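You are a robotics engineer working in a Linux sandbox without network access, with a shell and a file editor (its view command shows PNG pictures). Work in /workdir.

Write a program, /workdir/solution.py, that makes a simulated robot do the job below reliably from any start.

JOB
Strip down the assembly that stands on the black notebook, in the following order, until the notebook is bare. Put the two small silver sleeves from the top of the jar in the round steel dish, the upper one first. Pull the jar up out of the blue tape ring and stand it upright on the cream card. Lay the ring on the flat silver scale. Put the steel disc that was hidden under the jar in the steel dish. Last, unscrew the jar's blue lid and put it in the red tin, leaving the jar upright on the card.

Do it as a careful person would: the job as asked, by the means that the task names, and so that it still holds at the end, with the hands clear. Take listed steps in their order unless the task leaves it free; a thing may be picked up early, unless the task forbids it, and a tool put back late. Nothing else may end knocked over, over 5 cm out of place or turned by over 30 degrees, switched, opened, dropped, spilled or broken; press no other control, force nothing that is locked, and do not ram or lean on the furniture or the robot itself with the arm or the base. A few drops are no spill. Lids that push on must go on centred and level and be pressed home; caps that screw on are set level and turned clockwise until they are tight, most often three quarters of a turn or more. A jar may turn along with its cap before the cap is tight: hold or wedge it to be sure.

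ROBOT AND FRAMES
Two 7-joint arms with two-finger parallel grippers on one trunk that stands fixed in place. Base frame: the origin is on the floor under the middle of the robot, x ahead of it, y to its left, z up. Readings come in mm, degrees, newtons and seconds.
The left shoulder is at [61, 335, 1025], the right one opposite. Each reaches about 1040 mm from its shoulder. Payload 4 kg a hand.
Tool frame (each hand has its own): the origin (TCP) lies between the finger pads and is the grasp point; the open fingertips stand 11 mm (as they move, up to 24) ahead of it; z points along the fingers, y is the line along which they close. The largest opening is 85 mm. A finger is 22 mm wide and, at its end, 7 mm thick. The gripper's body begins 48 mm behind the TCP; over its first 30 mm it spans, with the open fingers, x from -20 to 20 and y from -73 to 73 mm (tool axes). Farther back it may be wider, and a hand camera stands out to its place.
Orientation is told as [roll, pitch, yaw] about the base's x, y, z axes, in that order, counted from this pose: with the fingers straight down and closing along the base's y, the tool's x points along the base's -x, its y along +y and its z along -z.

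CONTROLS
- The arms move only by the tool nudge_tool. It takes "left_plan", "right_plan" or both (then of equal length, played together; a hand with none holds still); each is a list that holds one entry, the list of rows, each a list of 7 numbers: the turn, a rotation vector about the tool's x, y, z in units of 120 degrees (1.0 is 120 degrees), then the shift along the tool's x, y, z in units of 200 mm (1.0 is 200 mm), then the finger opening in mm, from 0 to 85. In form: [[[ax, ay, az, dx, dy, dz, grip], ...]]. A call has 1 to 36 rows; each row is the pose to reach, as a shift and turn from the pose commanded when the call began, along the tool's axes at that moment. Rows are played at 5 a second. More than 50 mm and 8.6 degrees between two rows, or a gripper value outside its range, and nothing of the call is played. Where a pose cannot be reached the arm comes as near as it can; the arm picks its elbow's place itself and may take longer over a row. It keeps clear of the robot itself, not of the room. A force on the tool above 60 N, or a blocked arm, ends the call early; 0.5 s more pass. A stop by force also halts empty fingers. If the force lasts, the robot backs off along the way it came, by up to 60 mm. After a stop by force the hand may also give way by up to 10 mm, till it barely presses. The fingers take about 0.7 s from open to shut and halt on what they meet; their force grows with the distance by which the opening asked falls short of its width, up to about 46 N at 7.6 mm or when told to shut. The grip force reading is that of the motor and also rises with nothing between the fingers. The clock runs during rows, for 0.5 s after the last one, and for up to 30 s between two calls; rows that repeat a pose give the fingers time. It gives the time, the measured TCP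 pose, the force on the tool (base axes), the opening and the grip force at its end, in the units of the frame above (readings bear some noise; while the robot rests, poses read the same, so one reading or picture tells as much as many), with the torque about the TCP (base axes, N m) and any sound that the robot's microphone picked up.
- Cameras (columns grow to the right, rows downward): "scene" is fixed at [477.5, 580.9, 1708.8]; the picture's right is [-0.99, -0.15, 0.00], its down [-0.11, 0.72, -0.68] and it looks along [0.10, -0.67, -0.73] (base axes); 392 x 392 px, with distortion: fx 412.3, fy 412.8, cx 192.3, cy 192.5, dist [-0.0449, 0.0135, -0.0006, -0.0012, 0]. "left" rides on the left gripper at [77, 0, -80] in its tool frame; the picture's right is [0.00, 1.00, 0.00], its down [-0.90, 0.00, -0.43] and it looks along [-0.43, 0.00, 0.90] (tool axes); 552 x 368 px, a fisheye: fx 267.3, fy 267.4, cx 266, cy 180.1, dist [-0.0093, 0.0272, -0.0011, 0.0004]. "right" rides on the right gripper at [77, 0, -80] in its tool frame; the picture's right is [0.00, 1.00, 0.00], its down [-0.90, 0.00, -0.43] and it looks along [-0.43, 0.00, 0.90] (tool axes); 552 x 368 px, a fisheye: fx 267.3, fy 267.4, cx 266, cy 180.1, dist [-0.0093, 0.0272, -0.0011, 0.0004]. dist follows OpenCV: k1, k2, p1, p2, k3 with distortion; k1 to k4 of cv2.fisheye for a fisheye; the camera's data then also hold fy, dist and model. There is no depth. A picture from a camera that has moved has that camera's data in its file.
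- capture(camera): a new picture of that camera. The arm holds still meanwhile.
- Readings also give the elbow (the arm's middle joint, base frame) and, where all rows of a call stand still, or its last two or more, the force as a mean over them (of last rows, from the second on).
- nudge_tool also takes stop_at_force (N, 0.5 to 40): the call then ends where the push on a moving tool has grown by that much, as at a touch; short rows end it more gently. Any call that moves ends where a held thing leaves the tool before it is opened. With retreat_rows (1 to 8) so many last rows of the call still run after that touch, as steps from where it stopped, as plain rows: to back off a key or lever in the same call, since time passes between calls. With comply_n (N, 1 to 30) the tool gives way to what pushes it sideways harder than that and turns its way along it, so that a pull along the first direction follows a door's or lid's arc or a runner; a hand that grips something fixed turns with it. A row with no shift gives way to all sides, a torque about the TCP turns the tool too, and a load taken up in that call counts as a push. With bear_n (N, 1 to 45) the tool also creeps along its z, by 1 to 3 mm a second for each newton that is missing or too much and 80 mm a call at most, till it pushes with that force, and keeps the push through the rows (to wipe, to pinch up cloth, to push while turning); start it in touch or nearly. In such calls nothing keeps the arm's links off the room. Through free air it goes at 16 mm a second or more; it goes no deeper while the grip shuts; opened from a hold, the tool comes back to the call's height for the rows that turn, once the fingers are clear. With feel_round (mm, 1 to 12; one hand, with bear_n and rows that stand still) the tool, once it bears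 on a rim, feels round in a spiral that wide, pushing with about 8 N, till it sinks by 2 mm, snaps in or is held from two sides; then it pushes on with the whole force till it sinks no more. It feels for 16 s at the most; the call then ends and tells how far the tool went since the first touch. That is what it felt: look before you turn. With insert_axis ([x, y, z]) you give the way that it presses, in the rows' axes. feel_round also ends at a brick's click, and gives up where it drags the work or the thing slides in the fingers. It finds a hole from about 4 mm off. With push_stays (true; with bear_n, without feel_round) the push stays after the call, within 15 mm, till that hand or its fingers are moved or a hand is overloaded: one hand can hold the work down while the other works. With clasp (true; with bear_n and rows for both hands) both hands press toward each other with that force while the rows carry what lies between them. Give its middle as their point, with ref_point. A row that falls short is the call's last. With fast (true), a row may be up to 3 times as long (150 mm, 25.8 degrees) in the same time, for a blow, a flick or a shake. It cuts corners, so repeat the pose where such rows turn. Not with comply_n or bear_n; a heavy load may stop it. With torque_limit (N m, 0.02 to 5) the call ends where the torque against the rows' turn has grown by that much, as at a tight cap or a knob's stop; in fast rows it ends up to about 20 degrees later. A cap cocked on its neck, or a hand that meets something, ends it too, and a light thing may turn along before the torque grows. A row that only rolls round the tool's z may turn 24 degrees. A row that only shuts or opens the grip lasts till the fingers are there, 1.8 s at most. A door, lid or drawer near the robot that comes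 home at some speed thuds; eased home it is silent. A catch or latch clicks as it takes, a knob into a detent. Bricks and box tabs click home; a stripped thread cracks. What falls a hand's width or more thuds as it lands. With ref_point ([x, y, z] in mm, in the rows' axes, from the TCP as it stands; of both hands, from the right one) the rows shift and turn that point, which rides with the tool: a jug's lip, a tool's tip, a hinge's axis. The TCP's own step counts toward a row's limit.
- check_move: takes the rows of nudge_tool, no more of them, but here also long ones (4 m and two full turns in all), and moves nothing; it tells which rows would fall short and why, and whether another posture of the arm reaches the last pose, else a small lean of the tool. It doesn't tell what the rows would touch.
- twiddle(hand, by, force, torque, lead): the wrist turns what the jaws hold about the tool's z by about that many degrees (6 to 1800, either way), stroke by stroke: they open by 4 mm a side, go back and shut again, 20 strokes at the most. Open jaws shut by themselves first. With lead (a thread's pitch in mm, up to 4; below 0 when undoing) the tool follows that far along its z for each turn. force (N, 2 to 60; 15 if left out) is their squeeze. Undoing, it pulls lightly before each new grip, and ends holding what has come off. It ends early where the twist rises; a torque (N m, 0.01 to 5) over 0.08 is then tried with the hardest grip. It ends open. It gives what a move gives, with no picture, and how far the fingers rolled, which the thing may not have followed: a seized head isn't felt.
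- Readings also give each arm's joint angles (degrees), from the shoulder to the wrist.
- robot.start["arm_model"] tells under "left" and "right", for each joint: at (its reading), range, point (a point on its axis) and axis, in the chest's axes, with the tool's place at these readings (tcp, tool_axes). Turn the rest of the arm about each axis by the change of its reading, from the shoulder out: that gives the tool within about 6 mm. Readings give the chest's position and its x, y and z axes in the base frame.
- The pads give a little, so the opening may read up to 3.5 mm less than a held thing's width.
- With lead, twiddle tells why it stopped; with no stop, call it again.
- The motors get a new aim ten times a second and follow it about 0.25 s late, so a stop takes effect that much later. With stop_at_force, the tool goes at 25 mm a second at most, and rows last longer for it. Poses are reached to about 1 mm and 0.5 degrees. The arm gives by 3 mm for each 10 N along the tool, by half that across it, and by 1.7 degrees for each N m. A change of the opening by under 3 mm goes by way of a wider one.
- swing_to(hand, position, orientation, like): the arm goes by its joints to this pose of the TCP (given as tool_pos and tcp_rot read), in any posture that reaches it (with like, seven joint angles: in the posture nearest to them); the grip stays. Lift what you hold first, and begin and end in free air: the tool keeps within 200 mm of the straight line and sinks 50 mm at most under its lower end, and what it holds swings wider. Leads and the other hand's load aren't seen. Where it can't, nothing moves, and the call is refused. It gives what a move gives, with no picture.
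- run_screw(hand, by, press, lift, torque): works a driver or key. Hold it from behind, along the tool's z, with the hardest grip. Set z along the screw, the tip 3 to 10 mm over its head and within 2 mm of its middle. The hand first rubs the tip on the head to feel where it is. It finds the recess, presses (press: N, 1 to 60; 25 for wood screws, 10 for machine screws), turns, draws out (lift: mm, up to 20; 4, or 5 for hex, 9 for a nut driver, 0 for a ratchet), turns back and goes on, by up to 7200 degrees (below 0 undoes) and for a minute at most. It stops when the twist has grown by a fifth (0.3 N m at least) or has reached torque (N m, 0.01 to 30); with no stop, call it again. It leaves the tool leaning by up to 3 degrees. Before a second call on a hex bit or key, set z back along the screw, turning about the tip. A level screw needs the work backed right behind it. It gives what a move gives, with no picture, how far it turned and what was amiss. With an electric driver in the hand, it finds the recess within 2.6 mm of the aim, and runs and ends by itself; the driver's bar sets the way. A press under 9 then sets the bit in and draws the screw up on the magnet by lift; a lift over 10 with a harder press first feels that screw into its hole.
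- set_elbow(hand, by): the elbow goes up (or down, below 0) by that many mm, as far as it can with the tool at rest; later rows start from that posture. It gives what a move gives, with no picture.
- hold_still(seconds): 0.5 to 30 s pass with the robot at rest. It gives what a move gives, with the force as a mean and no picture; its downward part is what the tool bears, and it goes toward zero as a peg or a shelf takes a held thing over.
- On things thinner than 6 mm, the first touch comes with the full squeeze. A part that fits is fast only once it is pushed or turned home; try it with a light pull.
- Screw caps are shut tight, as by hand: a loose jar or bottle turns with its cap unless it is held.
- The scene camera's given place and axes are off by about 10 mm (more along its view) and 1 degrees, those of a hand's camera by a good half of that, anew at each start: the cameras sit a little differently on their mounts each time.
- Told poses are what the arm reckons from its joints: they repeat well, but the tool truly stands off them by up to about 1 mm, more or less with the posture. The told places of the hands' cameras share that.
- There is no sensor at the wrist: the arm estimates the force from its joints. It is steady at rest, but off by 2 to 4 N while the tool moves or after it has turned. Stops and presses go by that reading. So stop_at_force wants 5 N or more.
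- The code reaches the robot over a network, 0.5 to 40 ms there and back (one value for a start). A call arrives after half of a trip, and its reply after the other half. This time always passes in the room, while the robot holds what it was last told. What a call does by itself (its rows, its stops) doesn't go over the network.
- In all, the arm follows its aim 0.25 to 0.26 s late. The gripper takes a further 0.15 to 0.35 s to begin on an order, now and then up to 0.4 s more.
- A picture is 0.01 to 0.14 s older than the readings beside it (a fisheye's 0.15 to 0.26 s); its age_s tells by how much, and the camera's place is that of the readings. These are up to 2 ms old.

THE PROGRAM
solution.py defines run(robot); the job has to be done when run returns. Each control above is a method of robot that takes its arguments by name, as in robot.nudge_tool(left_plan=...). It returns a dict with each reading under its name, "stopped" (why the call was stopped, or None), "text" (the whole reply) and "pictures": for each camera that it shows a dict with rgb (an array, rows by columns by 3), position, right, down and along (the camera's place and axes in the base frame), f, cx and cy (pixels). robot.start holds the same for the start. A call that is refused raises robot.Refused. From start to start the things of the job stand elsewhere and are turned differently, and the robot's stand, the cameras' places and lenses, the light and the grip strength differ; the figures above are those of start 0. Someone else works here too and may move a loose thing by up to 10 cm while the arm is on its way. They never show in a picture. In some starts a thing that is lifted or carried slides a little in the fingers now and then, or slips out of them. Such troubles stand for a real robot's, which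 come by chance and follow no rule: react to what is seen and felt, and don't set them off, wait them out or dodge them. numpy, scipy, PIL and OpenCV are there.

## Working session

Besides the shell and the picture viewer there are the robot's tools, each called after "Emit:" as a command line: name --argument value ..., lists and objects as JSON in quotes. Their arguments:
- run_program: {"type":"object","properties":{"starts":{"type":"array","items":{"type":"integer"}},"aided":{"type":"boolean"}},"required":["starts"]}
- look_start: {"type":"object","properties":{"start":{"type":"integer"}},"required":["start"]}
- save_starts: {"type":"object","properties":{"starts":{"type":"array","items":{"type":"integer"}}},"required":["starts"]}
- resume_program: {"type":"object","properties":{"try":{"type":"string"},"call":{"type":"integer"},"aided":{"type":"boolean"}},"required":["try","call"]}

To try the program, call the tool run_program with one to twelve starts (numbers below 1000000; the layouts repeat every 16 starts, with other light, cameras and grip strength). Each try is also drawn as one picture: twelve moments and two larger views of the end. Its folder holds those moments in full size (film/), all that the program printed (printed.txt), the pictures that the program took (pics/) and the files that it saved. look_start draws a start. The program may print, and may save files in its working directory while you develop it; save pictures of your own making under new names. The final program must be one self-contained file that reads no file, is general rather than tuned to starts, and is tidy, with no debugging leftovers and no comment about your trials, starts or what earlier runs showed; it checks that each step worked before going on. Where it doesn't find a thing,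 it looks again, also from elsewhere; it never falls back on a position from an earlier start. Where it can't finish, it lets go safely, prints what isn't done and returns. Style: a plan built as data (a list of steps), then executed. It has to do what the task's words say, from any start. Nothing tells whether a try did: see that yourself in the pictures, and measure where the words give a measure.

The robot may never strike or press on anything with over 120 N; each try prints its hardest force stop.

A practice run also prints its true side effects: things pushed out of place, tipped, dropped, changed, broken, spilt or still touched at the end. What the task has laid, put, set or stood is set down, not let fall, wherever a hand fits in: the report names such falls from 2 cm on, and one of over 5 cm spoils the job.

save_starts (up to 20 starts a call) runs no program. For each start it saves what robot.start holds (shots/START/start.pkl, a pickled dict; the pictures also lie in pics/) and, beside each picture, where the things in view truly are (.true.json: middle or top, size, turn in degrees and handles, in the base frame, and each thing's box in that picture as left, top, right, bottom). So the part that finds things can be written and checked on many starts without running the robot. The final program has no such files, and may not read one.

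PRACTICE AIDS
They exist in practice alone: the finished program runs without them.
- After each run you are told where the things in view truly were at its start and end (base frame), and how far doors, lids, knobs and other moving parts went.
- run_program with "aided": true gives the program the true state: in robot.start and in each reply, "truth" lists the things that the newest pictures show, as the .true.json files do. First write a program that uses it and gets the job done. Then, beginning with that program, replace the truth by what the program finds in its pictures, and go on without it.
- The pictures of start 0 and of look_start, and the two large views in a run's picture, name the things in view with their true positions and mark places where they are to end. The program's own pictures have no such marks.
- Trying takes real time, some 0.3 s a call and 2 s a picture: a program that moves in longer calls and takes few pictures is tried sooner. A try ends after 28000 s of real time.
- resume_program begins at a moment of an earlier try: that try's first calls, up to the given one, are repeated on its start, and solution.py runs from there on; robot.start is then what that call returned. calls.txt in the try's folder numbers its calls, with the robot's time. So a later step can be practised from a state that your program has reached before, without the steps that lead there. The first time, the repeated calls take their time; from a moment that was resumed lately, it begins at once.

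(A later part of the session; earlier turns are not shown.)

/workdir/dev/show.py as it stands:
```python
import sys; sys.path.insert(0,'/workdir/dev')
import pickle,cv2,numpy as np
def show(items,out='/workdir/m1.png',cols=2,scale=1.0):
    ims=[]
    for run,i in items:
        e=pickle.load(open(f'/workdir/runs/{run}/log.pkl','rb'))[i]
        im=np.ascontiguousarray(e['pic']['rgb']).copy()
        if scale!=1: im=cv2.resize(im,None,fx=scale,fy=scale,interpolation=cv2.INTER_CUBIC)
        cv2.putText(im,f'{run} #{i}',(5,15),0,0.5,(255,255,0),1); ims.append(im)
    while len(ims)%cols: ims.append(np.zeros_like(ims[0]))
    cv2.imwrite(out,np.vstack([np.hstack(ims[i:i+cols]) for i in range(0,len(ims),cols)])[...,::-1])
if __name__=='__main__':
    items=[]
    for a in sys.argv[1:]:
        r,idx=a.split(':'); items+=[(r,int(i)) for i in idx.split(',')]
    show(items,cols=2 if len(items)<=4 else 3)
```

Emit:
run_program --starts '[192,195,197,200,203,206]' --aided true

```text
start 192: the program ran to its end; ended at 507 s after 302 calls; force stops 0; side effects: none; picture: runs/029_start192/film.png
truly, at the start (base frame, mm): aluminium spacer middle [670.0, -6.0, 1046.0], turned -90.0 degrees; steel dish middle [661.0, 210.0, 918.0], turned 131.0 degrees; aluminium spacer middle [670.0, -6.0, 1026.0], turned -90.0 degrees; sample jar middle [670.0, -6.0, 969.0], turned -90.0 degrees; route card middle [526.0, -213.0, 900.0], turned 92.0 degrees; masking tape middle [670.0, -6.0, 925.0], turned -90.0 degrees; parts scale pan top [688.0, -366.0, 918.0], turned -90.0 degrees; steel disc middle [670.0, -6.0, 919.0], turned -90.0 degrees; reject tin middle [668.0, -197.0, 918.0], turned 101.0 degrees; jar lid middle [670.0, -6.0, 1009.0], turned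 -90.0 degrees; notebook middle [670.0, -6.0, 906.0], turned -90.0 degrees; parts scale tare button middle [584.0, -421.0, 919.0], slid to -0.0 (shut 0.0, open 2.0)
truly, at the end (base frame, mm): aluminium spacer middle [636.0, 202.0, 914.0], turned -73.0 degrees; steel dish middle [660.0, 209.0, 918.0], turned 131.0 degrees; aluminium spacer middle [640.0, 226.0, 914.0], turned -48.0 degrees; sample jar middle [523.0, -213.0, 944.0], turned -104.0 degrees; route card middle [526.0, -213.0, 900.0], turned 92.0 degrees; masking tape middle [684.0, -364.0, 930.0], turned -126.0 degrees; parts scale pan top [688.0, -366.0, 918.0], turned -90.0 degrees; steel disc middle [672.0, 207.0, 910.0], turned -100.0 degrees; reject tin middle [668.0, -198.0, 918.0], turned 102.0 degrees; parts scale tare button middle [584.0, -421.0, 919.0], slid to -0.0 (shut 0.0, open 2.0); parts scale middle [670.0, -366.0, 909.0], turned -90.0 degrees; vee block middle [790.0, 494.0, 914.0], turned -90.0 degrees; jar lid middle [668.0, -198.0, 911.0], turned 45.0 degrees; orange switch cable middle [913.0, -554.0, 1069.0]; aluminium tag middle [775.0, 594.0, 901.0], turned -93.0 degrees; aluminium tag middle [830.0, 594.0, 901.0], turned -89.0 degrees
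truly, parts that move: parts scale tare button slides from 0 (shut) to 2 (open) mm: -0 at the start, -0 to -0 on the way, -0 at the end
While trying to put the disc in the dish: the disc slipped out of the fingers
While trying to put the disc in the dish: the disc slipped out of the fingers
While trying to put the lid in the tin: the lid slipped out of the fingers
While trying to put the lid in the tin: the fingers have no room round the lid
The job is done.

start 195: the program ran to its end; ended at 528 s after 309 calls; force stops 0; side effects: none; picture: runs/029_start195/film.png
truly, at the start (base frame, mm): aluminium spacer middle [670.0, 11.0, 1046.0], turned -90.0 degrees; steel dish middle [779.0, 303.0, 918.0], turned -29.0 degrees; aluminium spacer middle [670.0, 11.0, 1026.0], turned -90.0 degrees; sample jar middle [670.0, 11.0, 969.0], turned -90.0 degrees; route card middle [643.0, -136.0, 900.0], turned -11.0 degrees; masking tape middle [670.0, 11.0, 925.0], turned -90.0 degrees; parts scale pan top [688.0, -349.0, 918.0], turned -90.0 degrees; steel disc middle [670.0, 11.0, 919.0], turned -90.0 degrees; reject tin middle [788.0, -153.0, 918.0], turned 121.0 degrees; parts scale tare button middle [584.0, -404.0, 919.0], slid to -0.0 (shut 0.0, open 2.0); jar lid middle [670.0, 11.0, 1009.0], turned -90.0 degrees; parts scale middle [670.0, -349.0, 909.0], turned -90.0 degrees; notebook middle [670.0, 11.0, 906.0], turned -90.0 degrees
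truly, at the end (base frame, mm): aluminium spacer middle [758.0, 323.0, 914.0], turned -59.0 degrees; steel dish middle [775.0, 303.0, 918.0], turned -30.0 degrees; aluminium spacer middle [750.0, 300.0, 914.0], turned -116.0 degrees; sample jar middle [642.0, -137.0, 944.0], turned -94.0 degrees; route card middle [644.0, -137.0, 900.0], turned -11.0 degrees; masking tape middle [686.0, -346.0, 930.0], turned -126.0 degrees; parts scale pan top [688.0, -349.0, 918.0], turned -90.0 degrees; steel disc middle [787.0, 300.0, 910.0], turned -138.0 degrees; reject tin middle [786.0, -153.0, 918.0], turned 121.0 degrees; parts scale tare button middle [584.0, -404.0, 919.0], slid to -0.0 (shut 0.0, open 2.0); parts scale middle [670.0, -349.0, 909.0], turned -90.0 degrees; vee block middle [790.0, 511.0, 914.0], turned -90.0 degrees; orange switch cable middle [913.0, -554.0, 1069.0]; aluminium tag middle [775.0, 611.0, 901.0], turned -93.0 degrees; jar lid middle [786.0, -154.0, 911.0], turned -89.0 degrees; sample stand middle [900.0, 511.0, 912.0], turned -90.0 degrees
truly, parts that move: parts scale tare button slides from 0 (shut) to 2 (open) mm: -0 at the start, -0 to -0 on the way, -0 at the end
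While trying to put the disc in the dish: the disc slipped out of the fingers
While trying to put the disc in the dish: the disc slipped out of the fingers
While trying to put the lid in the tin: the lid slipped out of the fingers
While trying to put the lid in the tin: the fingers have no room round the lid
The job is done.

start 197: the program ran to its end; ended at 533 s after 320 calls; force stops 0; side effects: none; picture: runs/029_start197/film.png
truly, at the start (base frame, mm): aluminium spacer middle [670.0, 175.0, 1046.0], turned -90.0 degrees; steel dish middle [813.0, 540.0, 918.0], turned 148.0 degrees; aluminium spacer middle [670.0, 175.0, 1026.0], turned -90.0 degrees; sample jar middle [670.0, 175.0, 969.0], turned -90.0 degrees; route card middle [542.0, 4.0, 900.0], turned 108.0 degrees; masking tape middle [670.0, 175.0, 925.0], turned -90.0 degrees; parts scale pan top [688.0, -185.0, 918.0], turned -90.0 degrees; steel disc middle [670.0, 175.0, 919.0], turned -90.0 degrees; reject tin middle [723.0, -5.0, 918.0], turned 5.0 degrees; jar lid middle [670.0, 175.0, 1009.0], turned -90.0 degrees; parts scale tare button middle [584.0, -240.0, 919.0], slid to -0.0 (shut 0.0, open 2.0); notebook middle [670.0, 175.0, 906.0], turned -90.0 degrees; parts scale middle [670.0, -185.0, 909.0], turned -90.0 degrees
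truly, at the end (base frame, mm): aluminium spacer middle [794.0, 518.0, 914.0], turned -58.0 degrees; steel dish middle [810.0, 538.0, 918.0], turned 148.0 degrees; aluminium spacer middle [784.0, 540.0, 914.0], turned -20.0 degrees; sample jar middle [542.0, 2.0, 944.0], turned -91.0 degrees; route card middle [542.0, 4.0, 900.0], turned 108.0 degrees; masking tape middle [683.0, -183.0, 930.0], turned -122.0 degrees; parts scale pan top [688.0, -185.0, 918.0], turned -90.0 degrees; steel disc middle [820.0, 543.0, 910.0], turned -127.0 degrees; reject tin middle [722.0, -4.0, 918.0], turned 5.0 degrees; parts scale tare button middle [584.0, -240.0, 919.0], slid to -0.0 (shut 0.0, open 2.0); orange switch cable middle [913.0, -454.0, 1069.0]; parts scale middle [670.0, -185.0, 909.0], turned -90.0 degrees; notebook middle [670.0, 175.0, 906.0], turned -90.0 degrees; start button middle [795.0, -662.0, 962.0], slid to -0.0 (shut 0.0, open 4.0); vee block middle [790.0, 675.0, 914.0], turned -90.0 degrees; focus button middle [795.0, -720.0, 962.0], slid to -0.0 (shut 0.0, open 4.0)
truly, parts that move: parts scale tare button slides from 0 (shut) to 2 (open) mm: -0 at the start, -0 to -0 on the way, -0 at the end; start button slides from 0 (shut) to 4 (open) mm: -0 at the start, -0 to -0 on the way, -0 at the end; focus button slides from 0 (shut) to 4 (open) mm: -0 at the start, -0 to -0 on the way, -0 at the end; laser switch turns from 0 (shut) to 90 (open) degrees: 90 at the start, 90 to 90 on the way, 90 at the end
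While trying to put the disc in the dish: the disc slipped out of the fingers
While trying to put the disc in the dish: the disc slipped out of the fingers
While trying to put the lid in the tin: the lid slipped out of the fingers
The job is done.

start 200: the program ran to its end; ended at 611 s after 363 calls; force stops 0; side effects: none; picture: runs/029_start200/film.png
truly, at the start (base frame, mm): aluminium spacer middle [604.0, 100.0, 1046.0], turned -90.0 degrees; steel dish middle [781.0, 427.0, 918.0], turned 28.0 degrees; aluminium spacer middle [604.0, 100.0, 1026.0], turned -90.0 degrees; sample jar middle [604.0, 100.0, 969.0], turned -90.0 degrees; route card middle [564.0, -68.0, 900.0], turned 34.0 degrees; masking tape middle [604.0, 100.0, 925.0], turned -90.0 degrees; parts scale pan top [622.0, -260.0, 918.0], turned -90.0 degrees; steel disc middle [604.0, 100.0, 919.0], turned -90.0 degrees; reject tin middle [731.0, -48.0, 918.0], turned -164.0 degrees; jar lid middle [604.0, 100.0, 1009.0], turned -90.0 degrees; parts scale tare button middle [518.0, -315.0, 919.0], slid to -0.0 (shut 0.0, open 2.0); notebook middle [604.0, 100.0, 906.0], turned -90.0 degrees; parts scale middle [604.0, -260.0, 909.0], turned -90.0 degrees
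truly, at the end (base frame, mm): aluminium spacer middle [759.0, 407.0, 914.0], turned -57.0 degrees; steel dish middle [776.0, 426.0, 918.0], turned 29.0 degrees; aluminium spacer middle [751.0, 430.0, 914.0], turned -18.0 degrees; sample jar middle [564.0, -70.0, 944.0], turned -102.0 degrees; route card middle [565.0, -69.0, 900.0], turned 34.0 degrees; masking tape middle [618.0, -258.0, 930.0], turned -126.0 degrees; parts scale pan top [622.0, -260.0, 918.0], turned -90.0 degrees; steel disc middle [788.0, 430.0, 910.0], turned -11.0 degrees; reject tin middle [731.0, -49.0, 918.0], turned -164.0 degrees; parts scale tare button middle [518.0, -315.0, 919.0], slid to -0.0 (shut 0.0, open 2.0); parts scale middle [604.0, -260.0, 909.0], turned -90.0 degrees; vee block middle [724.0, 600.0, 914.0], turned -90.0 degrees; orange switch cable middle [913.0, -504.0, 1069.0]; notebook middle [604.0, 100.0, 906.0], turned -90.0 degrees; sample stand middle [834.0, 600.0, 912.0], turned -90.0 degrees; aluminium tag middle [709.0, 700.0, 901.0], turned -93.0 degrees
truly, parts that move: parts scale tare button slides from 0 (shut) to 2 (open) mm: -0 at the start, -0 to -0 on the way, -0 at the end; start button slides from 0 (shut) to 4 (open) mm: -0 at the start, -0 to -0 on the way, -0 at the end
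While trying to put the disc in the dish: the disc slipped out of the fingers
While trying to put the disc in the dish: the disc slipped out of the fingers
While trying to put the disc in the dish: the disc slipped out of the fingers
While trying to put the disc in the dish: the disc slipped out of the fingers
While trying to put the lid in the tin: the lid slipped out of the fingers
While trying to put the lid in the tin: the fingers have no room round the lid
The job is done.

start 203: the program ran to its end; ended at 516 s after 307 calls; force stops 0; side effects: none; picture: runs/029_start203/film.png
truly, at the start (base frame, mm): aluminium spacer middle [672.0, 150.0, 1046.0], turned -90.0 degrees; steel dish middle [851.0, 203.0, 918.0], turned -113.0 degrees; aluminium spacer middle [672.0, 150.0, 1026.0], turned -90.0 degrees; sample jar middle [672.0, 150.0, 969.0], turned -90.0 degrees; route card middle [608.0, -16.0, 900.0], turned -165.0 degrees; masking tape middle [672.0, 150.0, 925.0], turned -90.0 degrees; parts scale pan top [690.0, -210.0, 918.0], turned -90.0 degrees; steel disc middle [672.0, 150.0, 919.0], turned -90.0 degrees; reject tin middle [842.0, 42.0, 918.0], turned 12.0 degrees; jar lid middle [672.0, 150.0, 1009.0], turned -90.0 degrees; parts scale tare button middle [586.0, -265.0, 919.0], slid to -0.0 (shut 0.0, open 2.0); notebook middle [672.0, 150.0, 906.0], turned -90.0 degrees; parts scale middle [672.0, -210.0, 909.0], turned -90.0 degrees
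truly, at the end (base frame, mm): aluminium spacer middle [829.0, 222.0, 914.0], turned -81.0 degrees; steel dish middle [847.0, 204.0, 918.0], turned -114.0 degrees; aluminium spacer middle [822.0, 199.0, 914.0], turned -123.0 degrees; sample jar middle [605.0, -17.0, 944.0], turned -100.0 degrees; route card middle [608.0, -16.0, 900.0], turned -165.0 degrees; masking tape middle [687.0, -209.0, 930.0], turned -120.0 degrees; parts scale pan top [690.0, -210.0, 918.0], turned -90.0 degrees; steel disc middle [858.0, 201.0, 910.0], turned -64.0 degrees; reject tin middle [841.0, 42.0, 918.0], turned 12.0 degrees; parts scale tare button middle [586.0, -265.0, 919.0], slid to -0.0 (shut 0.0, open 2.0); parts scale middle [672.0, -210.0, 909.0], turned -90.0 degrees; notebook middle [671.0, 149.0, 906.0], turned -90.0 degrees; orange switch cable middle [963.0, -454.0, 1069.0]; vee block middle [792.0, 650.0, 914.0], turned -90.0 degrees; start button middle [845.0, -662.0, 962.0], slid to -0.0 (shut 0.0, open 4.0); focus button middle [845.0, -720.0, 962.0], slid to -0.0 (shut 0.0, open 4.0)
truly, parts that move: parts scale tare button slides from 0 (shut) to 2 (open) mm: -0 at the start, -0 to -0 on the way, -0 at the end; start button slides from 0 (shut) to 4 (open) mm: -0 at the start, -0 to -0 on the way, -0 at the end; focus button slides from 0 (shut) to 4 (open) mm: -0 at the start, -0 to -0 on the way, -0 at the end
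While trying to put the disc in the dish: the disc slipped out of the fingers
While trying to put the disc in the dish: the disc slipped out of the fingers
While trying to put the lid in the tin: the lid slipped out of the fingers
While trying to put the lid in the tin: the lid slipped out of the fingers
The job is done.

start 206: the program ran to its end; ended at 572 s after 341 calls; force stops 0; side effects: none; picture: runs/029_start206/film.png
truly, at the start (base frame, mm): aluminium spacer middle [609.0, 100.0, 1046.0], turned -90.0 degrees; steel dish middle [567.0, 351.0, 918.0], turned 40.0 degrees; aluminium spacer middle [609.0, 100.0, 1026.0], turned -90.0 degrees; sample jar middle [609.0, 100.0, 969.0], turned -90.0 degrees; route card middle [538.0, -70.0, 900.0], turned -101.0 degrees; masking tape middle [609.0, 100.0, 925.0], turned -90.0 degrees; parts scale pan top [627.0, -260.0, 918.0], turned -90.0 degrees; steel disc middle [609.0, 100.0, 919.0], turned -90.0 degrees; reject tin middle [801.0, -267.0, 918.0], turned 116.0 degrees; jar lid middle [609.0, 100.0, 1009.0], turned -90.0 degrees; notebook middle [609.0, 100.0, 906.0], turned -90.0 degrees; parts scale tare button middle [523.0, -315.0, 919.0], slid to -0.0 (shut 0.0, open 2.0); parts scale middle [609.0, -260.0, 909.0], turned -90.0 degrees
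truly, at the end (base frame, mm): aluminium spacer middle [543.0, 337.0, 914.0], turned -73.0 degrees; steel dish middle [566.0, 349.0, 918.0], turned 40.0 degrees; aluminium spacer middle [543.0, 361.0, 914.0], turned -36.0 degrees; sample jar middle [536.0, -71.0, 944.0], turned -104.0 degrees; route card middle [538.0, -70.0, 900.0], turned -101.0 degrees; masking tape middle [623.0, -257.0, 930.0], turned -126.0 degrees; parts scale pan top [627.0, -260.0, 918.0], turned -90.0 degrees; steel disc middle [578.0, 349.0, 910.0], turned 121.0 degrees; reject tin middle [801.0, -267.0, 918.0], turned 116.0 degrees; parts scale tare button middle [523.0, -315.0, 919.0], slid to -0.0 (shut 0.0, open 2.0); parts scale middle [609.0, -260.0, 909.0], turned -90.0 degrees; jar lid middle [733.0, -268.0, 919.0], turned -26.0 degrees; vee block middle [729.0, 600.0, 914.0], turned -90.0 degrees; orange switch cable middle [913.0, -504.0, 1069.0]; notebook middle [609.0, 100.0, 906.0], turned -90.0 degrees; sample stand middle [839.0, 600.0, 912.0], turned -90.0 degrees
truly, parts that move: parts scale tare button slides from 0 (shut) to 2 (open) mm: -0 at the start, -0 to -0 on the way, -0 at the end; start button slides from 0 (shut) to 4 (open) mm: -0 at the start, -0 to -0 on the way, -0 at the end
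While trying to put the disc in the dish: the disc slipped out of the fingers
While trying to put the disc in the dish: the disc slipped out of the fingers
While trying to put the lid in the tin: the lid slipped out of the fingers
While trying to put the lid in the tin: the lid leans on something
While trying to put the lid in the tin: the lid leans on something
While trying to put the lid in the tin: the lid leans on something
While trying to put the lid in the tin: the lid leans on something
While trying to put the lid in the tin: the lid leans on something
While trying to put the lid in the tin: the lid leans on something
Not done: put the lid in the tin; leave the jar upright on the card
```

```bash
cd /workdir && awk '/STEP put the lid/{f=1} f' runs/029_start206/trace.txt | sed 's/ q\[.*\]//' | cut -c1-190 | head -48; i=$(grep "SIGHT.* lid" runs/029_start206/trace.txt | awk '{print $3}' | head -4 | paste -sd,); python3 dev/show.py 029_start206:$i
```

```text
 444.8 STEP put the lid in the tin
 448.1 #264 r n13 [ 720.  -275.2  980.7] h5 t27 o0 -> [720.2, -275.1, 980.8] F[-0.2, 1.4, 2.1] w53.5 
 449.1 SIGHT 47 tin [ 800.8 -267.   935. ] q0.94 moved1.0 err[-0.2  0.   0. ] 
 449.1 DROP lid 4 [ 745. -273.  976.]
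 452.9 #268 r n3 [ 745.2 -272.6  975.7] h5 t27 o0 -> [745.2, -271.6, 975.7] F[0.3, -0.3, 0.5] w0.0 SHORT None
 452.9 TROUBLE Trouble('the lid slipped out of the fingers')
 454.5 #269 r n5 [ 745.2 -272.6 1035.7] h5 t27 o0 -> [745.1, -272.3, 1036.1] F[1.2, 0.6, -0.9] w0.0 
 456.8 #270 r n9 [ 570. -280. 1130.] h0 t27 o85 -> [570.2, -280.0, 1130.6] F[1.4, 2.4, 0.9] w85.2 
 457.8 SIGHT 48 tin [ 801.4 -268.2  935. ] q0.94 moved1.3 err[ 0.4 -1.2  0. ] 
 457.8 SEEK 48 lid 2.5s [([751, -272, 915], 0.5, False), ([730, -268, 915], 0.0, False)] true [([732.0, -268.0, 919.0], 152)]
 462.8 #273 r n10 [ 716.4 -275.2  974.5] h5 t25 o85 -> [716.7, -275.3, 975.1] F[0.1, 0.2, 2.6] w85.2 
 463.9 SIGHT 49 lid NONE 
 466.1 #276 r n5 [ 716.4 -275.2 1044.5] h5 t25 o85 -> [715.9, -275.2, 1044.5] F[0.4, 1.3, 0.0] w85.2 
 467.1 SIGHT 50 lid [ 731.6 -267.4  915. ] q0.82 moved19.6 err[ -0.4   0.6 -28. ] 
 469.1 #279 r n5 [ 697.4 -270.9  974.5] h6 t25 o85 -> [697.5, -270.5, 974.3] F[0.5, 0.5, 0.8] w85.2 
 470.1 SIGHT 51 lid [ 734.3 -267.3  915. ] q0.80 moved2.6 err[  2.3   0.7 -28. ] 
 470.1 SIGHT 51 tin [ 800.7 -267.2  935. ] q0.95 moved1.2 err[-0.3 -0.2  0. ] 
 470.1 TROUBLE Trouble('the lid leans on something')
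 472.4 #282 r n5 [ 697.4 -270.9 1034.5] h6 t25 o85 -> [696.9, -271.2, 1034.7] F[0.0, 0.7, -0.7] w85.2 
 472.4 UNPROP lid [ 734. -267.  915.]
 474.6 #283 r n8 [ 784.8 -265.8 1009.8] h45 t20 o0 -> [784.4, -265.5, 1009.4] F[0.0, 0.2, 0.2] w0.0 
 476.9 #284 r n9 [ 784.8 -265.8  964.8] h45 t20 o0 -> [784.7, -265.5, 963.9] F[0.7, -0.5, 2.1] w0.0 
 480.3 #285 r n14 [ 717.7 -265.8  964.8] h45 t20 o0 -> [717.9, -265.9, 965.1] F[0.0, 0.7, -1.2] w0.0 
 481.6 #286 r n4 [ 727.7 -265.8 1009.8] h45 t20 o0 -> [727.0, -265.7, 1009.9] F[-0.4, 0.7, -2.9] w0.0 
 484.8 #287 r n8 [ 666.9 -270.9  974.5] h6 t25 o85 -> [666.9, -270.8, 973.6] F[-0.2, 0.3, -0.2] w85.2 
 485.8 SIGHT 52 lid [ 732.3 -267.6  915. ] q0.83 moved31.2 err[  0.3   0.4 -28. ] 
 487.8 #290 r n4 [ 698.1 -271.   974.5] h6 t25 o85 -> [698.5, -270.8, 973.5] F[-1.4, 0.7, -1.8] w85.2 
 488.8 SIGHT 53 lid [ 734.  -267.3  915. ] q0.77 moved1.7 err[  2.    0.7 -28. ] 
 488.8 SIGHT 53 tin [ 800.6 -267.2  935. ] q0.94 moved0.1 err[-0.4 -0.2  0. ] 
 488.8 TROUBLE Trouble('the lid leans on something')
 491.3 #293 r n5 [ 698.1 -271.  1034.5] h6 t25 o85 -> [697.8, -271.0, 1035.1] F[0.5, 0.6, -2.1] w85.2 
 491.3 UNPROP lid [ 734. -267.  915.]
 493.5 #294 r n8 [ 784.5 -265.8 1009.8] h45 t20 o0 -> [784.8, -266.0, 1009.8] F[-0.7, 0.3, -1.0] w0.0 
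 495.8 #295 r n9 [ 784.5 -265.8  964.8] h45 t20 o0 -> [784.1, -265.4, 964.8] F[1.0, -0.7, -0.2] w0.0 
 499.2 #296 r n14 [ 717.6 -265.8  964.8] h45 t20 o0 -> [717.4, -265.9, 964.7] F[0.4, 0.7, -1.0] w0.0 
 500.5 #297 r n4 [ 727.6 -265.8 1009.8] h45 t20 o0 -> [727.9, -266.3, 1009.7] F[0.0, -0.5, -0.9] w0.0 
 502.6 #298 r n8 [ 666.8 -270.9  974.5] h6 t25 o85 -> [667.1, -269.9, 975.0] F[-0.4, 0.9, -0.7] w85.2 
 503.7 SIGHT 54 lid [ 732.6 -267.2  915. ] q0.82 moved31.5 err[ -0.4   0.8 -28. ] 
 505.7 #301 r n4 [ 698.3 -270.6  974.5] h6 t25 o85 -> [698.2, -270.9, 974.2] F[-1.8, 1.4, -0.5] w85.2 
 506.7 SIGHT 55 lid [ 734.9 -266.9  915. ] q0.73 moved2.4 err[  1.9   1.1 -28. ] 
 506.7 SIGHT 55 tin [ 800.7 -267.1  935. ] q0.94 moved0.2 err[-0.3 -0.1  0. ] 
 506.7 TROUBLE Trouble('the lid leans on something')
 509.1 #304 r n5 [ 698.3 -270.6 1034.5] h6 t25 o85 -> [697.9, -270.2, 1034.5] F[-1.1, 0.7, -1.7] w85.2 
 509.1 UNPROP lid [ 735. -267.  915.]
 512.3 #305 r n8 [ 785.4 -265.4 1009.8] h45 t20 o0 -> [785.3, -265.2, 1009.5] F[-1.0, -0.2, 0.6] w0.0 
 514.6 #306 r n9 [ 785.4 -265.4  964.8] h45 t20 o0 -> [786.1, -265.5, 964.2] F[0.3, 1.3, 0.3] w0.0 
 517.9 #307 r n14 [ 717.7 -265.4  964.8] h45 t20 o0 -> [717.4, -265.5, 965.2] F[1.6, -0.6, -0.6] w0.0 
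 519.3 #308 r n4 [ 727.7 -265.4 1009.8] h45 t20 o0 -> [727.8, -265.5, 1009.6] F[1.0, -1.2, -1.6] w0.0 
```

View /workdir/m1.png

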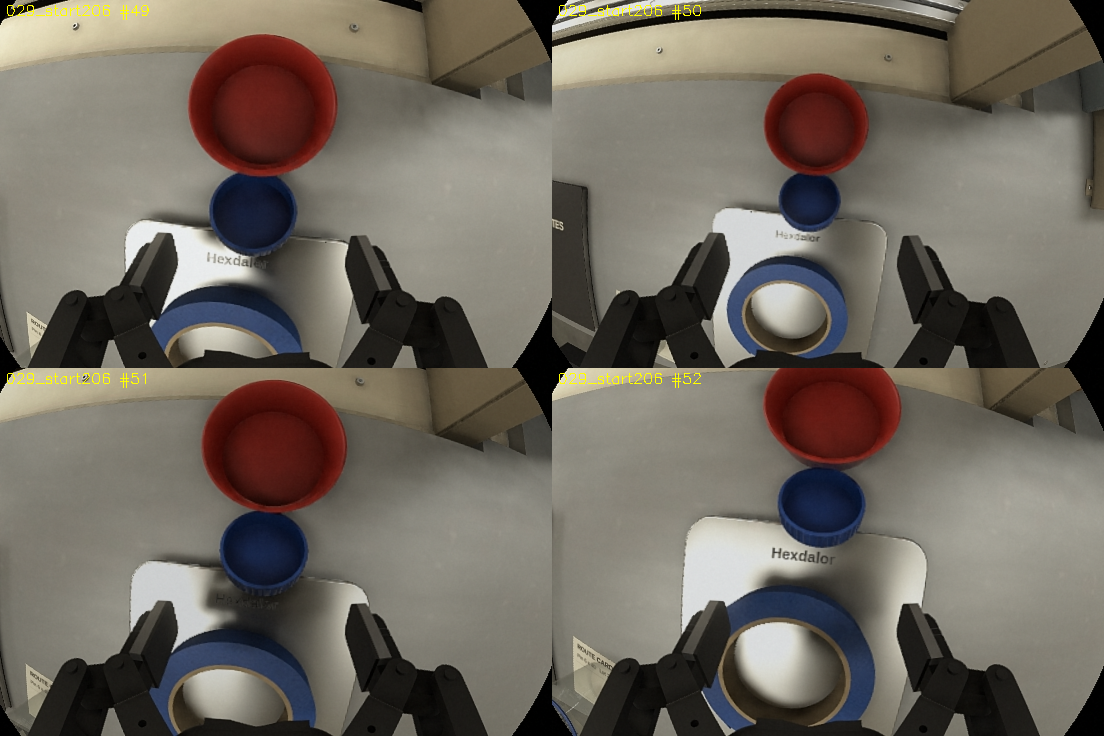

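```bash
cd /workdir && wc -l src/*.py && cat build.sh && cat src/a_head.py src/b_things.py
```

```text
  128 src/a_head.py
  271 src/b_things.py
  226 src/c_view.py
  137 src/d_hand.py
  682 src/e_job.py
  121 src/z_wrap.py
 1565 total
cd /workdir && cat src/[a-e]_*.py > dev/main.py
if [ "$1" = final ]; then cp dev/main.py solution.py; else cat dev/main.py src/z_wrap.py | sed "s/@DROP@/${DROP:-dict()}/; s/@PLAN@/${PLAN:-PLAN}/" > solution.py; fi
"""Strip down the assembly on the notebook: sleeves, jar, tape ring, disc, and last the jar's lid.

The things are found by their outlines in the hand cameras' pictures. The job is the list PLAN at
the end of this file. Lengths are in mm, angles in degrees, places in the robot's base frame.
"""
from copy import copy
from dataclasses import dataclass, replace
from itertools import islice
from typing import Callable

import cv2
import numpy as np
from scipy.ndimage import binary_erosion, binary_opening, gaussian_filter1d, label, maximum_filter1d
from scipy.optimize import least_squares
from scipy.spatial.transform import Rotation

BENCH = 900.0                           # height of the bench top
BENCH_FRONT = 440                       # nothing on the bench is nearer to the robot than this
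UP = np.array([0.0, 0.0, 1.0])
PAD = 11.0                              # half the width of a finger
OPEN = 85.0
LENS = np.array([77.0, 0.0, -80.0])     # a hand camera's place and line of sight, in tool axes
SIGHT = np.array([-0.43, 0.0, 0.90])
FAIR, GOOD = 0.4, 0.57                  # quality of a sighting that is worth a closer look, and that is trusted
TRIES = 7                               # at each step of the plan


class Trouble(Exception):
    """A step cannot go on as planned."""


# ---------------------------------------------------------------------------------------- geometry

def way(heading):
    return np.array([np.cos(np.radians(heading)), np.sin(np.radians(heading)), 0.0])


def bearing(v):
    return float(np.degrees(np.arctan2(v[1], v[0])))


def at(xy, z):
    return np.array([xy[0], xy[1], z], float)


def gap(a, b):
    return float(np.hypot(a[0] - b[0], a[1] - b[1]))


def spun(points, yaw):
    c, s, _ = way(yaw)
    return points @ np.array([[c, s], [-s, c]])


def lifted(points, z):
    return np.concatenate([points, np.full((*points.shape[:-1], 1), float(z))], -1)


def block(*spans):
    """A coarse grid of points that fills a box."""
    ticks = [np.linspace(a, b, int(np.ceil(abs(b - a) / 25)) + 1) for a, b in spans]
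    return np.stack(np.meshgrid(*ticks), -1).reshape(-1, 3)


def drum(middle, radius, heights):
    """Rings of points round an upright axis."""
    return np.array([at(middle, z) + radius * way(a) for z in heights for a in range(0, 360, 20)])


class Pose:
    """A place of the TCP. The camera side faces the heading; the fingers lean that way by the tilt."""

    def __init__(self, p, heading, tilt):
        self.p, self.heading, self.tilt = np.array(p, float), float(heading), float(tilt)
        cos, sin, _ = way(tilt)
        x, z = way(heading) * cos + UP * sin, way(heading) * sin - UP * cos
        self.axes = np.column_stack([x, way(heading - 90), z])

    def __add__(self, shift):
        return Pose(self.p + shift, self.heading, self.tilt)

    def moved(self, up=0.0, back=0.0):
        return self + (UP * up - way(self.heading) * back)

    def toward(self, other, part):
        return Pose(self.p + part * (other.p - self.p), self.heading + part * (other.heading - self.heading),
                    self.tilt + part * (other.tilt - self.tilt))

    def line_to(self, other, step, turn):
        """The poses after this one on the straight way to the other, at most a step and a turn apart."""
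        swing = np.hypot(other.heading - self.heading, other.tilt - self.tilt)
        count = max(1, int(np.ceil(max(np.linalg.norm(other.p - self.p) / step, swing / turn))))
        return [self.toward(other, k / count) for k in range(1, count + 1)]

    def carry(self, points):
        return self.p + points @ self.axes.T

    def lowest_tip(self, opening):
        return self.carry(np.array([-PAD, 0, tip_lead(opening)]))[2]


def aimed(local, point, heading, tilt):
    """The pose that brings a point given in tool axes to a point in the room."""
    pose = Pose(point, heading, tilt)
    return pose + -(pose.axes @ local)


def tip_lead(opening):
    """How far the fingertips, which swing on an arc, stand ahead of the TCP."""
    return 11 + 0.94 * (np.sqrt(57.15 ** 2 - (opening / 2 - 5) ** 2) - 43.1)


def finger_parts(opening):
    """The pads and links of both fingers as convex bodies, in tool axes."""
    side, tip = opening / 2, tip_lead(opening)
    knuckle = block((-13, 13), (side - 2, side + 17), (tip - 39, tip - 39))
    pad = np.vstack([knuckle, block((-13, 13), (side - 2, side + 9), (tip - 15, tip + 2))])
    link = np.vstack([knuckle, block((-8, 8), (side + 34, side + 34), (tip - 46, tip - 46)),
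                      block((-20, 20), (5, 50), (-55, -55)), block((-8, 8), (76, 76), (-62, -62))])
    return [part * [1, sign, 1] for part in (pad, link) for sign in (1, -1)]


HEEL = np.array([-PAD, 0, tip_lead(0)])     # the lower edge of the shut fingertips, which pushes things
HAND_BODY = np.vstack([block((-53, 20), (-15, 15), (-120, -83)), block((60, 101), (-15, 15), (-105, -78)),
                       block((38, 87), (-50, 50), (-170, -142)), drum((0, 0), 38, (-100, -125)),
                       drum((0, 0), 46, range(-330, -149, 30))])


# ------------------------------------------------------------------------------------------ things

class Outline:
    """A circle or a rectangle with round corners. Shade is 1 if it is darker inside, -1 if lighter."""
    reach = np.inf          # how far to either side its look stays the same

    def __init__(self, length, width=None, corner=0.0, shade=0):
        self.round, self.shade = width is None, shade
        self.half = np.array([length, width or length]) / 2
        self.corner = length / 2 if self.round else corner
        if self.round:
            self.normals = np.array([way(a)[:2] for a in range(-45, 315, 3)])
            self.points = self.normals * self.corner
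        else:
            self.normals = np.repeat([way(a)[:2] for a in (0, 90, 180, 270)], 30, axis=0)
            along = spun(self.normals, 90) * np.tile(np.linspace(-1, 1, 30), 4)[:, None]
            self.points = self.normals * self.half + along * (self.half - corner)
        self.size = np.linalg.norm(self.points, axis=1).max()
        self.yaws = [0.0] if self.round else np.arange(0.0, 180.0, 3.0)

    def outside(self, points):
        """How far points, given in the outline's own axes, lie outside it."""
        beyond = np.abs(points) - (self.half - self.corner)
        return np.linalg.norm(np.maximum(beyond, 0), axis=-1) + np.minimum(beyond.max(-1), 0) - self.corner

    def extent(self, slant):
        return self.size

    def posed(self, yaw, slant):
        """Its points and normals in the base's axes, as they show along a line of sight of this slant."""
        return spun(self.points, yaw), spun(self.normals, yaw)


class Barrel(Outline):
    """A shiny cylinder on its side. It shows as lengthwise stripes that stop at both its ends."""
    reach = 40.0

    def __init__(self, length, diameter):
        super().__init__(length, diameter)
        self.yaws = np.arange(0.0, 180.0, 10.0)
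        run = np.linspace(-0.85, 0.85, 12)
        ends = [[(x, y) for y in run] for x in (1, 1, -1, -1)]
        stripes = [[(x, y) for x in run] for y in np.linspace(-1, 1, 6)]
        self.lines = np.array(ends + stripes) * self.half

    def extent(self, slant):
        return self.size + 2 * self.half[1] * np.linalg.norm(slant)

    def posed(self, yaw, slant):
        (lengthwise, crosswise), (x, y), radius = spun(slant, -yaw), np.moveaxis(self.lines, -1, 0), self.half[1]
        wide = np.hypot(1, crosswise)
        bow = lengthwise * (np.sqrt(radius ** 2 - y ** 2) + crosswise * y) / wide
        lines = spun(np.stack([x + bow, y * wide], -1), yaw) - slant * radius
        normals = spun(np.gradient(lines, axis=1), 90).reshape(-1, 2)
        return lines.reshape(-1, 2), normals / np.linalg.norm(normals, axis=1, keepdims=True)


@dataclass(frozen=True)
class Grip:
    width: float            # of the thing between the pads
    depth: float            # of the fingertips under the thing's top
    wide: float             # opening to come down round it
    loose: float            # opening to let it go
    tilt: float             # least tilt of the hand
    peek: tuple             # how far above and short of a goal the camera sees the goal past the held thing
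    ahead: float = 0.0      # of the thing's middle from the middle of the pads
    aside: float = 0.0      # of the pads from the thing's middle
    dip: float = np.inf     # how far the fingertips fit into a vessel beside the thing


@dataclass(frozen=True)
class Kind:
    outline: Outline        # of the top face
    height: float
    looks: Callable         # whether the colours of its face, its middle and its surroundings fit
    inset: float = 0.85     # where the face's colour is read, as a part of the outline
    grip: Grip = None
    hollow: float = 0.0     # depth of a vessel
    floor: Outline = None   # of a vessel whose rim shows more than one edge
    hole: float = 0.0       # radius of a ring's hole
    bulge: float = 0.0      # by how much the body stands out past the top face
    least: float = GOOD     # quality that will do where the thing is expected

    @property
    def lying(self):
        return isinstance(self.outline, Barrel)

    @property
    def flat(self):
        return self.outline.size > self.height

    @property
    def forms(self):
        """The ways in which the same thing may rest."""
        return SLEEVE_FORMS if self in SLEEVE_FORMS else (self,)

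    def grasp(self, top, heading, tilt):
        """The pose that grips the thing, with the fingers' lower corners just clear of its support."""
        grip, lean = self.grip, np.sin(np.radians(tilt))
        ahead = min(grip.ahead, self.height / 2 / lean - PAD)
        depth = min(grip.depth, self.height - 1.3 - (PAD + ahead) * lean)
        return aimed([ahead, grip.aside, tip_lead(grip.width)], top - UP * depth, heading, tilt)


def grey(colour):
    return colour.max() < 1.45 * colour.min()


def blue(face, *_):
    return face[2] > 1.3 * face[0]


def red(face, middle, around):
    return face[0] > 1.7 * face[1]


def black(face, middle, around):
    return face.mean() < 0.75 * around.mean()


def cream(face, middle, around):
    return face.mean() > 0.95 and grey(face)


def silver(face, middle, around):
    return face.mean() > 0.45 and grey(face)


def steel(face, middle, around):
    return grey(face)


def steel_on_bench(face, middle, around):
    return grey(face) and around.mean() > 0.55


def bored(face, middle, around):
    return grey(face) and middle.mean() < 0.85 * face.mean()


SLEEVE = Kind(Outline(21.2), 20, bored, 0.65, Grip(22, 12, 50, 28, tilt=12, peek=(60, 25)))
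LYING_SLEEVE = Kind(Barrel(19, 21), 22, steel, 0.5, Grip(21, 17, 50, 28, tilt=12, peek=(60, 25), ahead=2), least=FAIR)
SLEEVE_FORMS = (SLEEVE, LYING_SLEEVE)
JAR_GRIP = Grip(64, 52, OPEN, OPEN, tilt=12, peek=(22, 70), ahead=-3)
OPEN_JAR = Kind(Outline(50), 88, lambda *_: True, 0.7, replace(JAR_GRIP, depth=49), bulge=7)
KINDS = {
    "notebook": Kind(Outline(210, 155, 6, shade=1), 13, black),
    "scale": Kind(Outline(218, 168, 18), 18, silver, 0.8, least=0.45),
    "card": Kind(Outline(105, 74, 3, shade=-1), 0.3, cream, 0.9, least=0.45),
    "dish": Kind(Outline(89), 35, steel_on_bench, 0.8, hollow=31, floor=Outline(73.7)),
    "tin": Kind(Outline(89), 35, red, 0.8, hollow=31),
    "ring": Kind(Outline(112), 25, blue, 0.87, Grip(19, 18, 30, 30, tilt=20, peek=(60, 55), aside=47.5), hole=38),
    "disc": Kind(Outline(44), 12, steel, 0.7, Grip(44, 9, 62, 47, tilt=7.5, peek=(50, 82), ahead=5.5)),
    "jar": Kind(Outline(54), 91, blue, 0.7, JAR_GRIP, bulge=5, least=0.5),
    "lid": Kind(Outline(54), 15, blue, 0.7, Grip(54, 8, 64, 57.5, tilt=12, peek=(50, 76), ahead=-4, dip=9.5)),
    "lower sleeve": SLEEVE,
    "upper sleeve": SLEEVE,
}
VESSELS = ("dish", "tin")
FURNISHINGS = ("notebook", "scale", "card", *VESSELS)
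STACK = ("disc", "jar", "lower sleeve", "upper sleeve")


@dataclass(frozen=True)
class Place:
    """Where a thing stands."""
    kind: Kind
    top: np.ndarray         # middle of its top face
    yaw: float = 0.0
    quality: float = 0.0    # of the sighting, up to 1
    view: "View" = None     # the picture that showed it
    ray: np.ndarray = None  # the way to it in that camera's axes
    lost: bool = False      # it has fallen, and the place is only a guess

    def revised(self):
        """The same sighting under the camera's present mount."""
        line = self.view.axes @ self.ray
        return replace(self, top=self.view.origin + line * (self.top[2] - self.view.origin[2]) / line[2])

    @property
    def base(self):
        return self.top[2] - self.kind.height

    @property
    def surface(self):
        """The height at which it bears other things."""
        return self.top[2] - self.kind.hollow

    def level_for(self, kind):
        """The height at which it bears a thing of this kind, which may be too large to go into it."""
        return self.top[2] if kind.outline.size > self.kind.outline.size else self.surface

    def edge(self, scale=1.0):
        return lifted(self.top[:2] + spun(self.kind.outline.points * scale, self.yaw), self.top[2])

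    def outside(self, points):
        return self.kind.outline.outside(spun(points[..., :2] - self.top[:2], -self.yaw)) - self.kind.bulge

    def body(self):
        return drum(self.top, self.kind.outline.size + self.kind.bulge + 1, (self.base, self.top[2]))


class Bench(dict):
    """The places of the things that are not in a hand, by name."""

    def others(self, *names):
        return [place for name, place in self.items() if name not in names]

    def contents(self, goal):
        return [name for name, place in self.items() if name not in FURNISHINGS and not place.lost
                and self[goal].outside(place.top) < 0 and self[goal].surface - 3 < place.base < self[goal].top[2] + 3]

    def vessels_at(self, name, within):
        return [vessel for vessel in VESSELS
                if vessel in self and vessel != name and self[vessel].outside(self[name].top) < within]

    def twins(self, name):
        return [place for place in self.others(name) if place.kind in self[name].kind.forms]

    def stack(self, name):
        """The thing, with the parts of the assembly that are still on one upright line with it."""
        if name in FURNISHINGS or self[name].lost or self.vessels_at(name, within=5):
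            return [name]
        return [other for other in self if other not in FURNISHINGS and gap(self[other].top, self[name].top) < 12]

    def ground(self, kind, point, *without):
        """The height of whatever would bear a thing of this kind at this point."""
        return max([BENCH] + [place.level_for(kind) for place in self.others(*without) if place.outside(point) < 0
                              and gap(place.top, point) >= place.kind.hole and place.kind.outline.size > kind.hole])

    def admits(self, name, place):
        """Whether a thing can be at this place: borne by something, and clear of all that is too high to lean on."""
        radius = place.kind.outline.half.min()
        walls = [other for other in self.others(name) if other.top[2] - radius > place.base > other.base - 3]
        return (place.top[0] > BENCH_FRONT and abs(self.ground(place.kind, place.top, name) - place.base) < 1
                and all(abs(wall.outside(place.top)) > radius - 4 for wall in walls))

    def prop(self, name):
        """The highest furnishing on whose edge a flat thing would be leaning, if there is one."""
        place, radius = self[name], self[name].kind.outline.size
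        if name in FURNISHINGS or place.lost or not place.kind.flat:
            return None

        def props(other):
            borne = other.outside(place.top) <= 0 and place.base > other.level_for(place.kind) - 5
            return not borne and place.base < other.top[2] - 5 and other.outside(place.top) < radius - 4

        return max(filter(props, map(self.get, FURNISHINGS)), key=lambda other: other.top[2], default=None)

    def span(self):
        """Between which x the bench is sure to be there and free: as far as things stand on it."""
        known = np.concatenate([[600.0, 700.0]] + [self[name].edge()[:, 0] for name in FURNISHINGS if name in self])
        return known.min(), known.max() + 5

    def lift_needed(self, points, margin, *without):
        """How far the points have to rise to clear all things by the margin."""
        lift = BENCH + margin - points[:, 2].min()
        for place in self.others(*without):
            over = points[place.outside(points) < margin, 2]
            lift = max(lift, place.top[2] + margin - over.min(initial=np.inf))
        return max(lift, 0.0)

    def shift(self, name, found):
        """Note a new sighting; what is stacked with the thing has moved along with it."""
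        old = self[name]
        if abs(old.top[2] - found.top[2]) < 1:
            for other in self.contents(name) if name in FURNISHINGS else self.stack(name):
                self[other] = replace(self[other], top=self[other].top + found.top - old.top)
        self[name] = found
```

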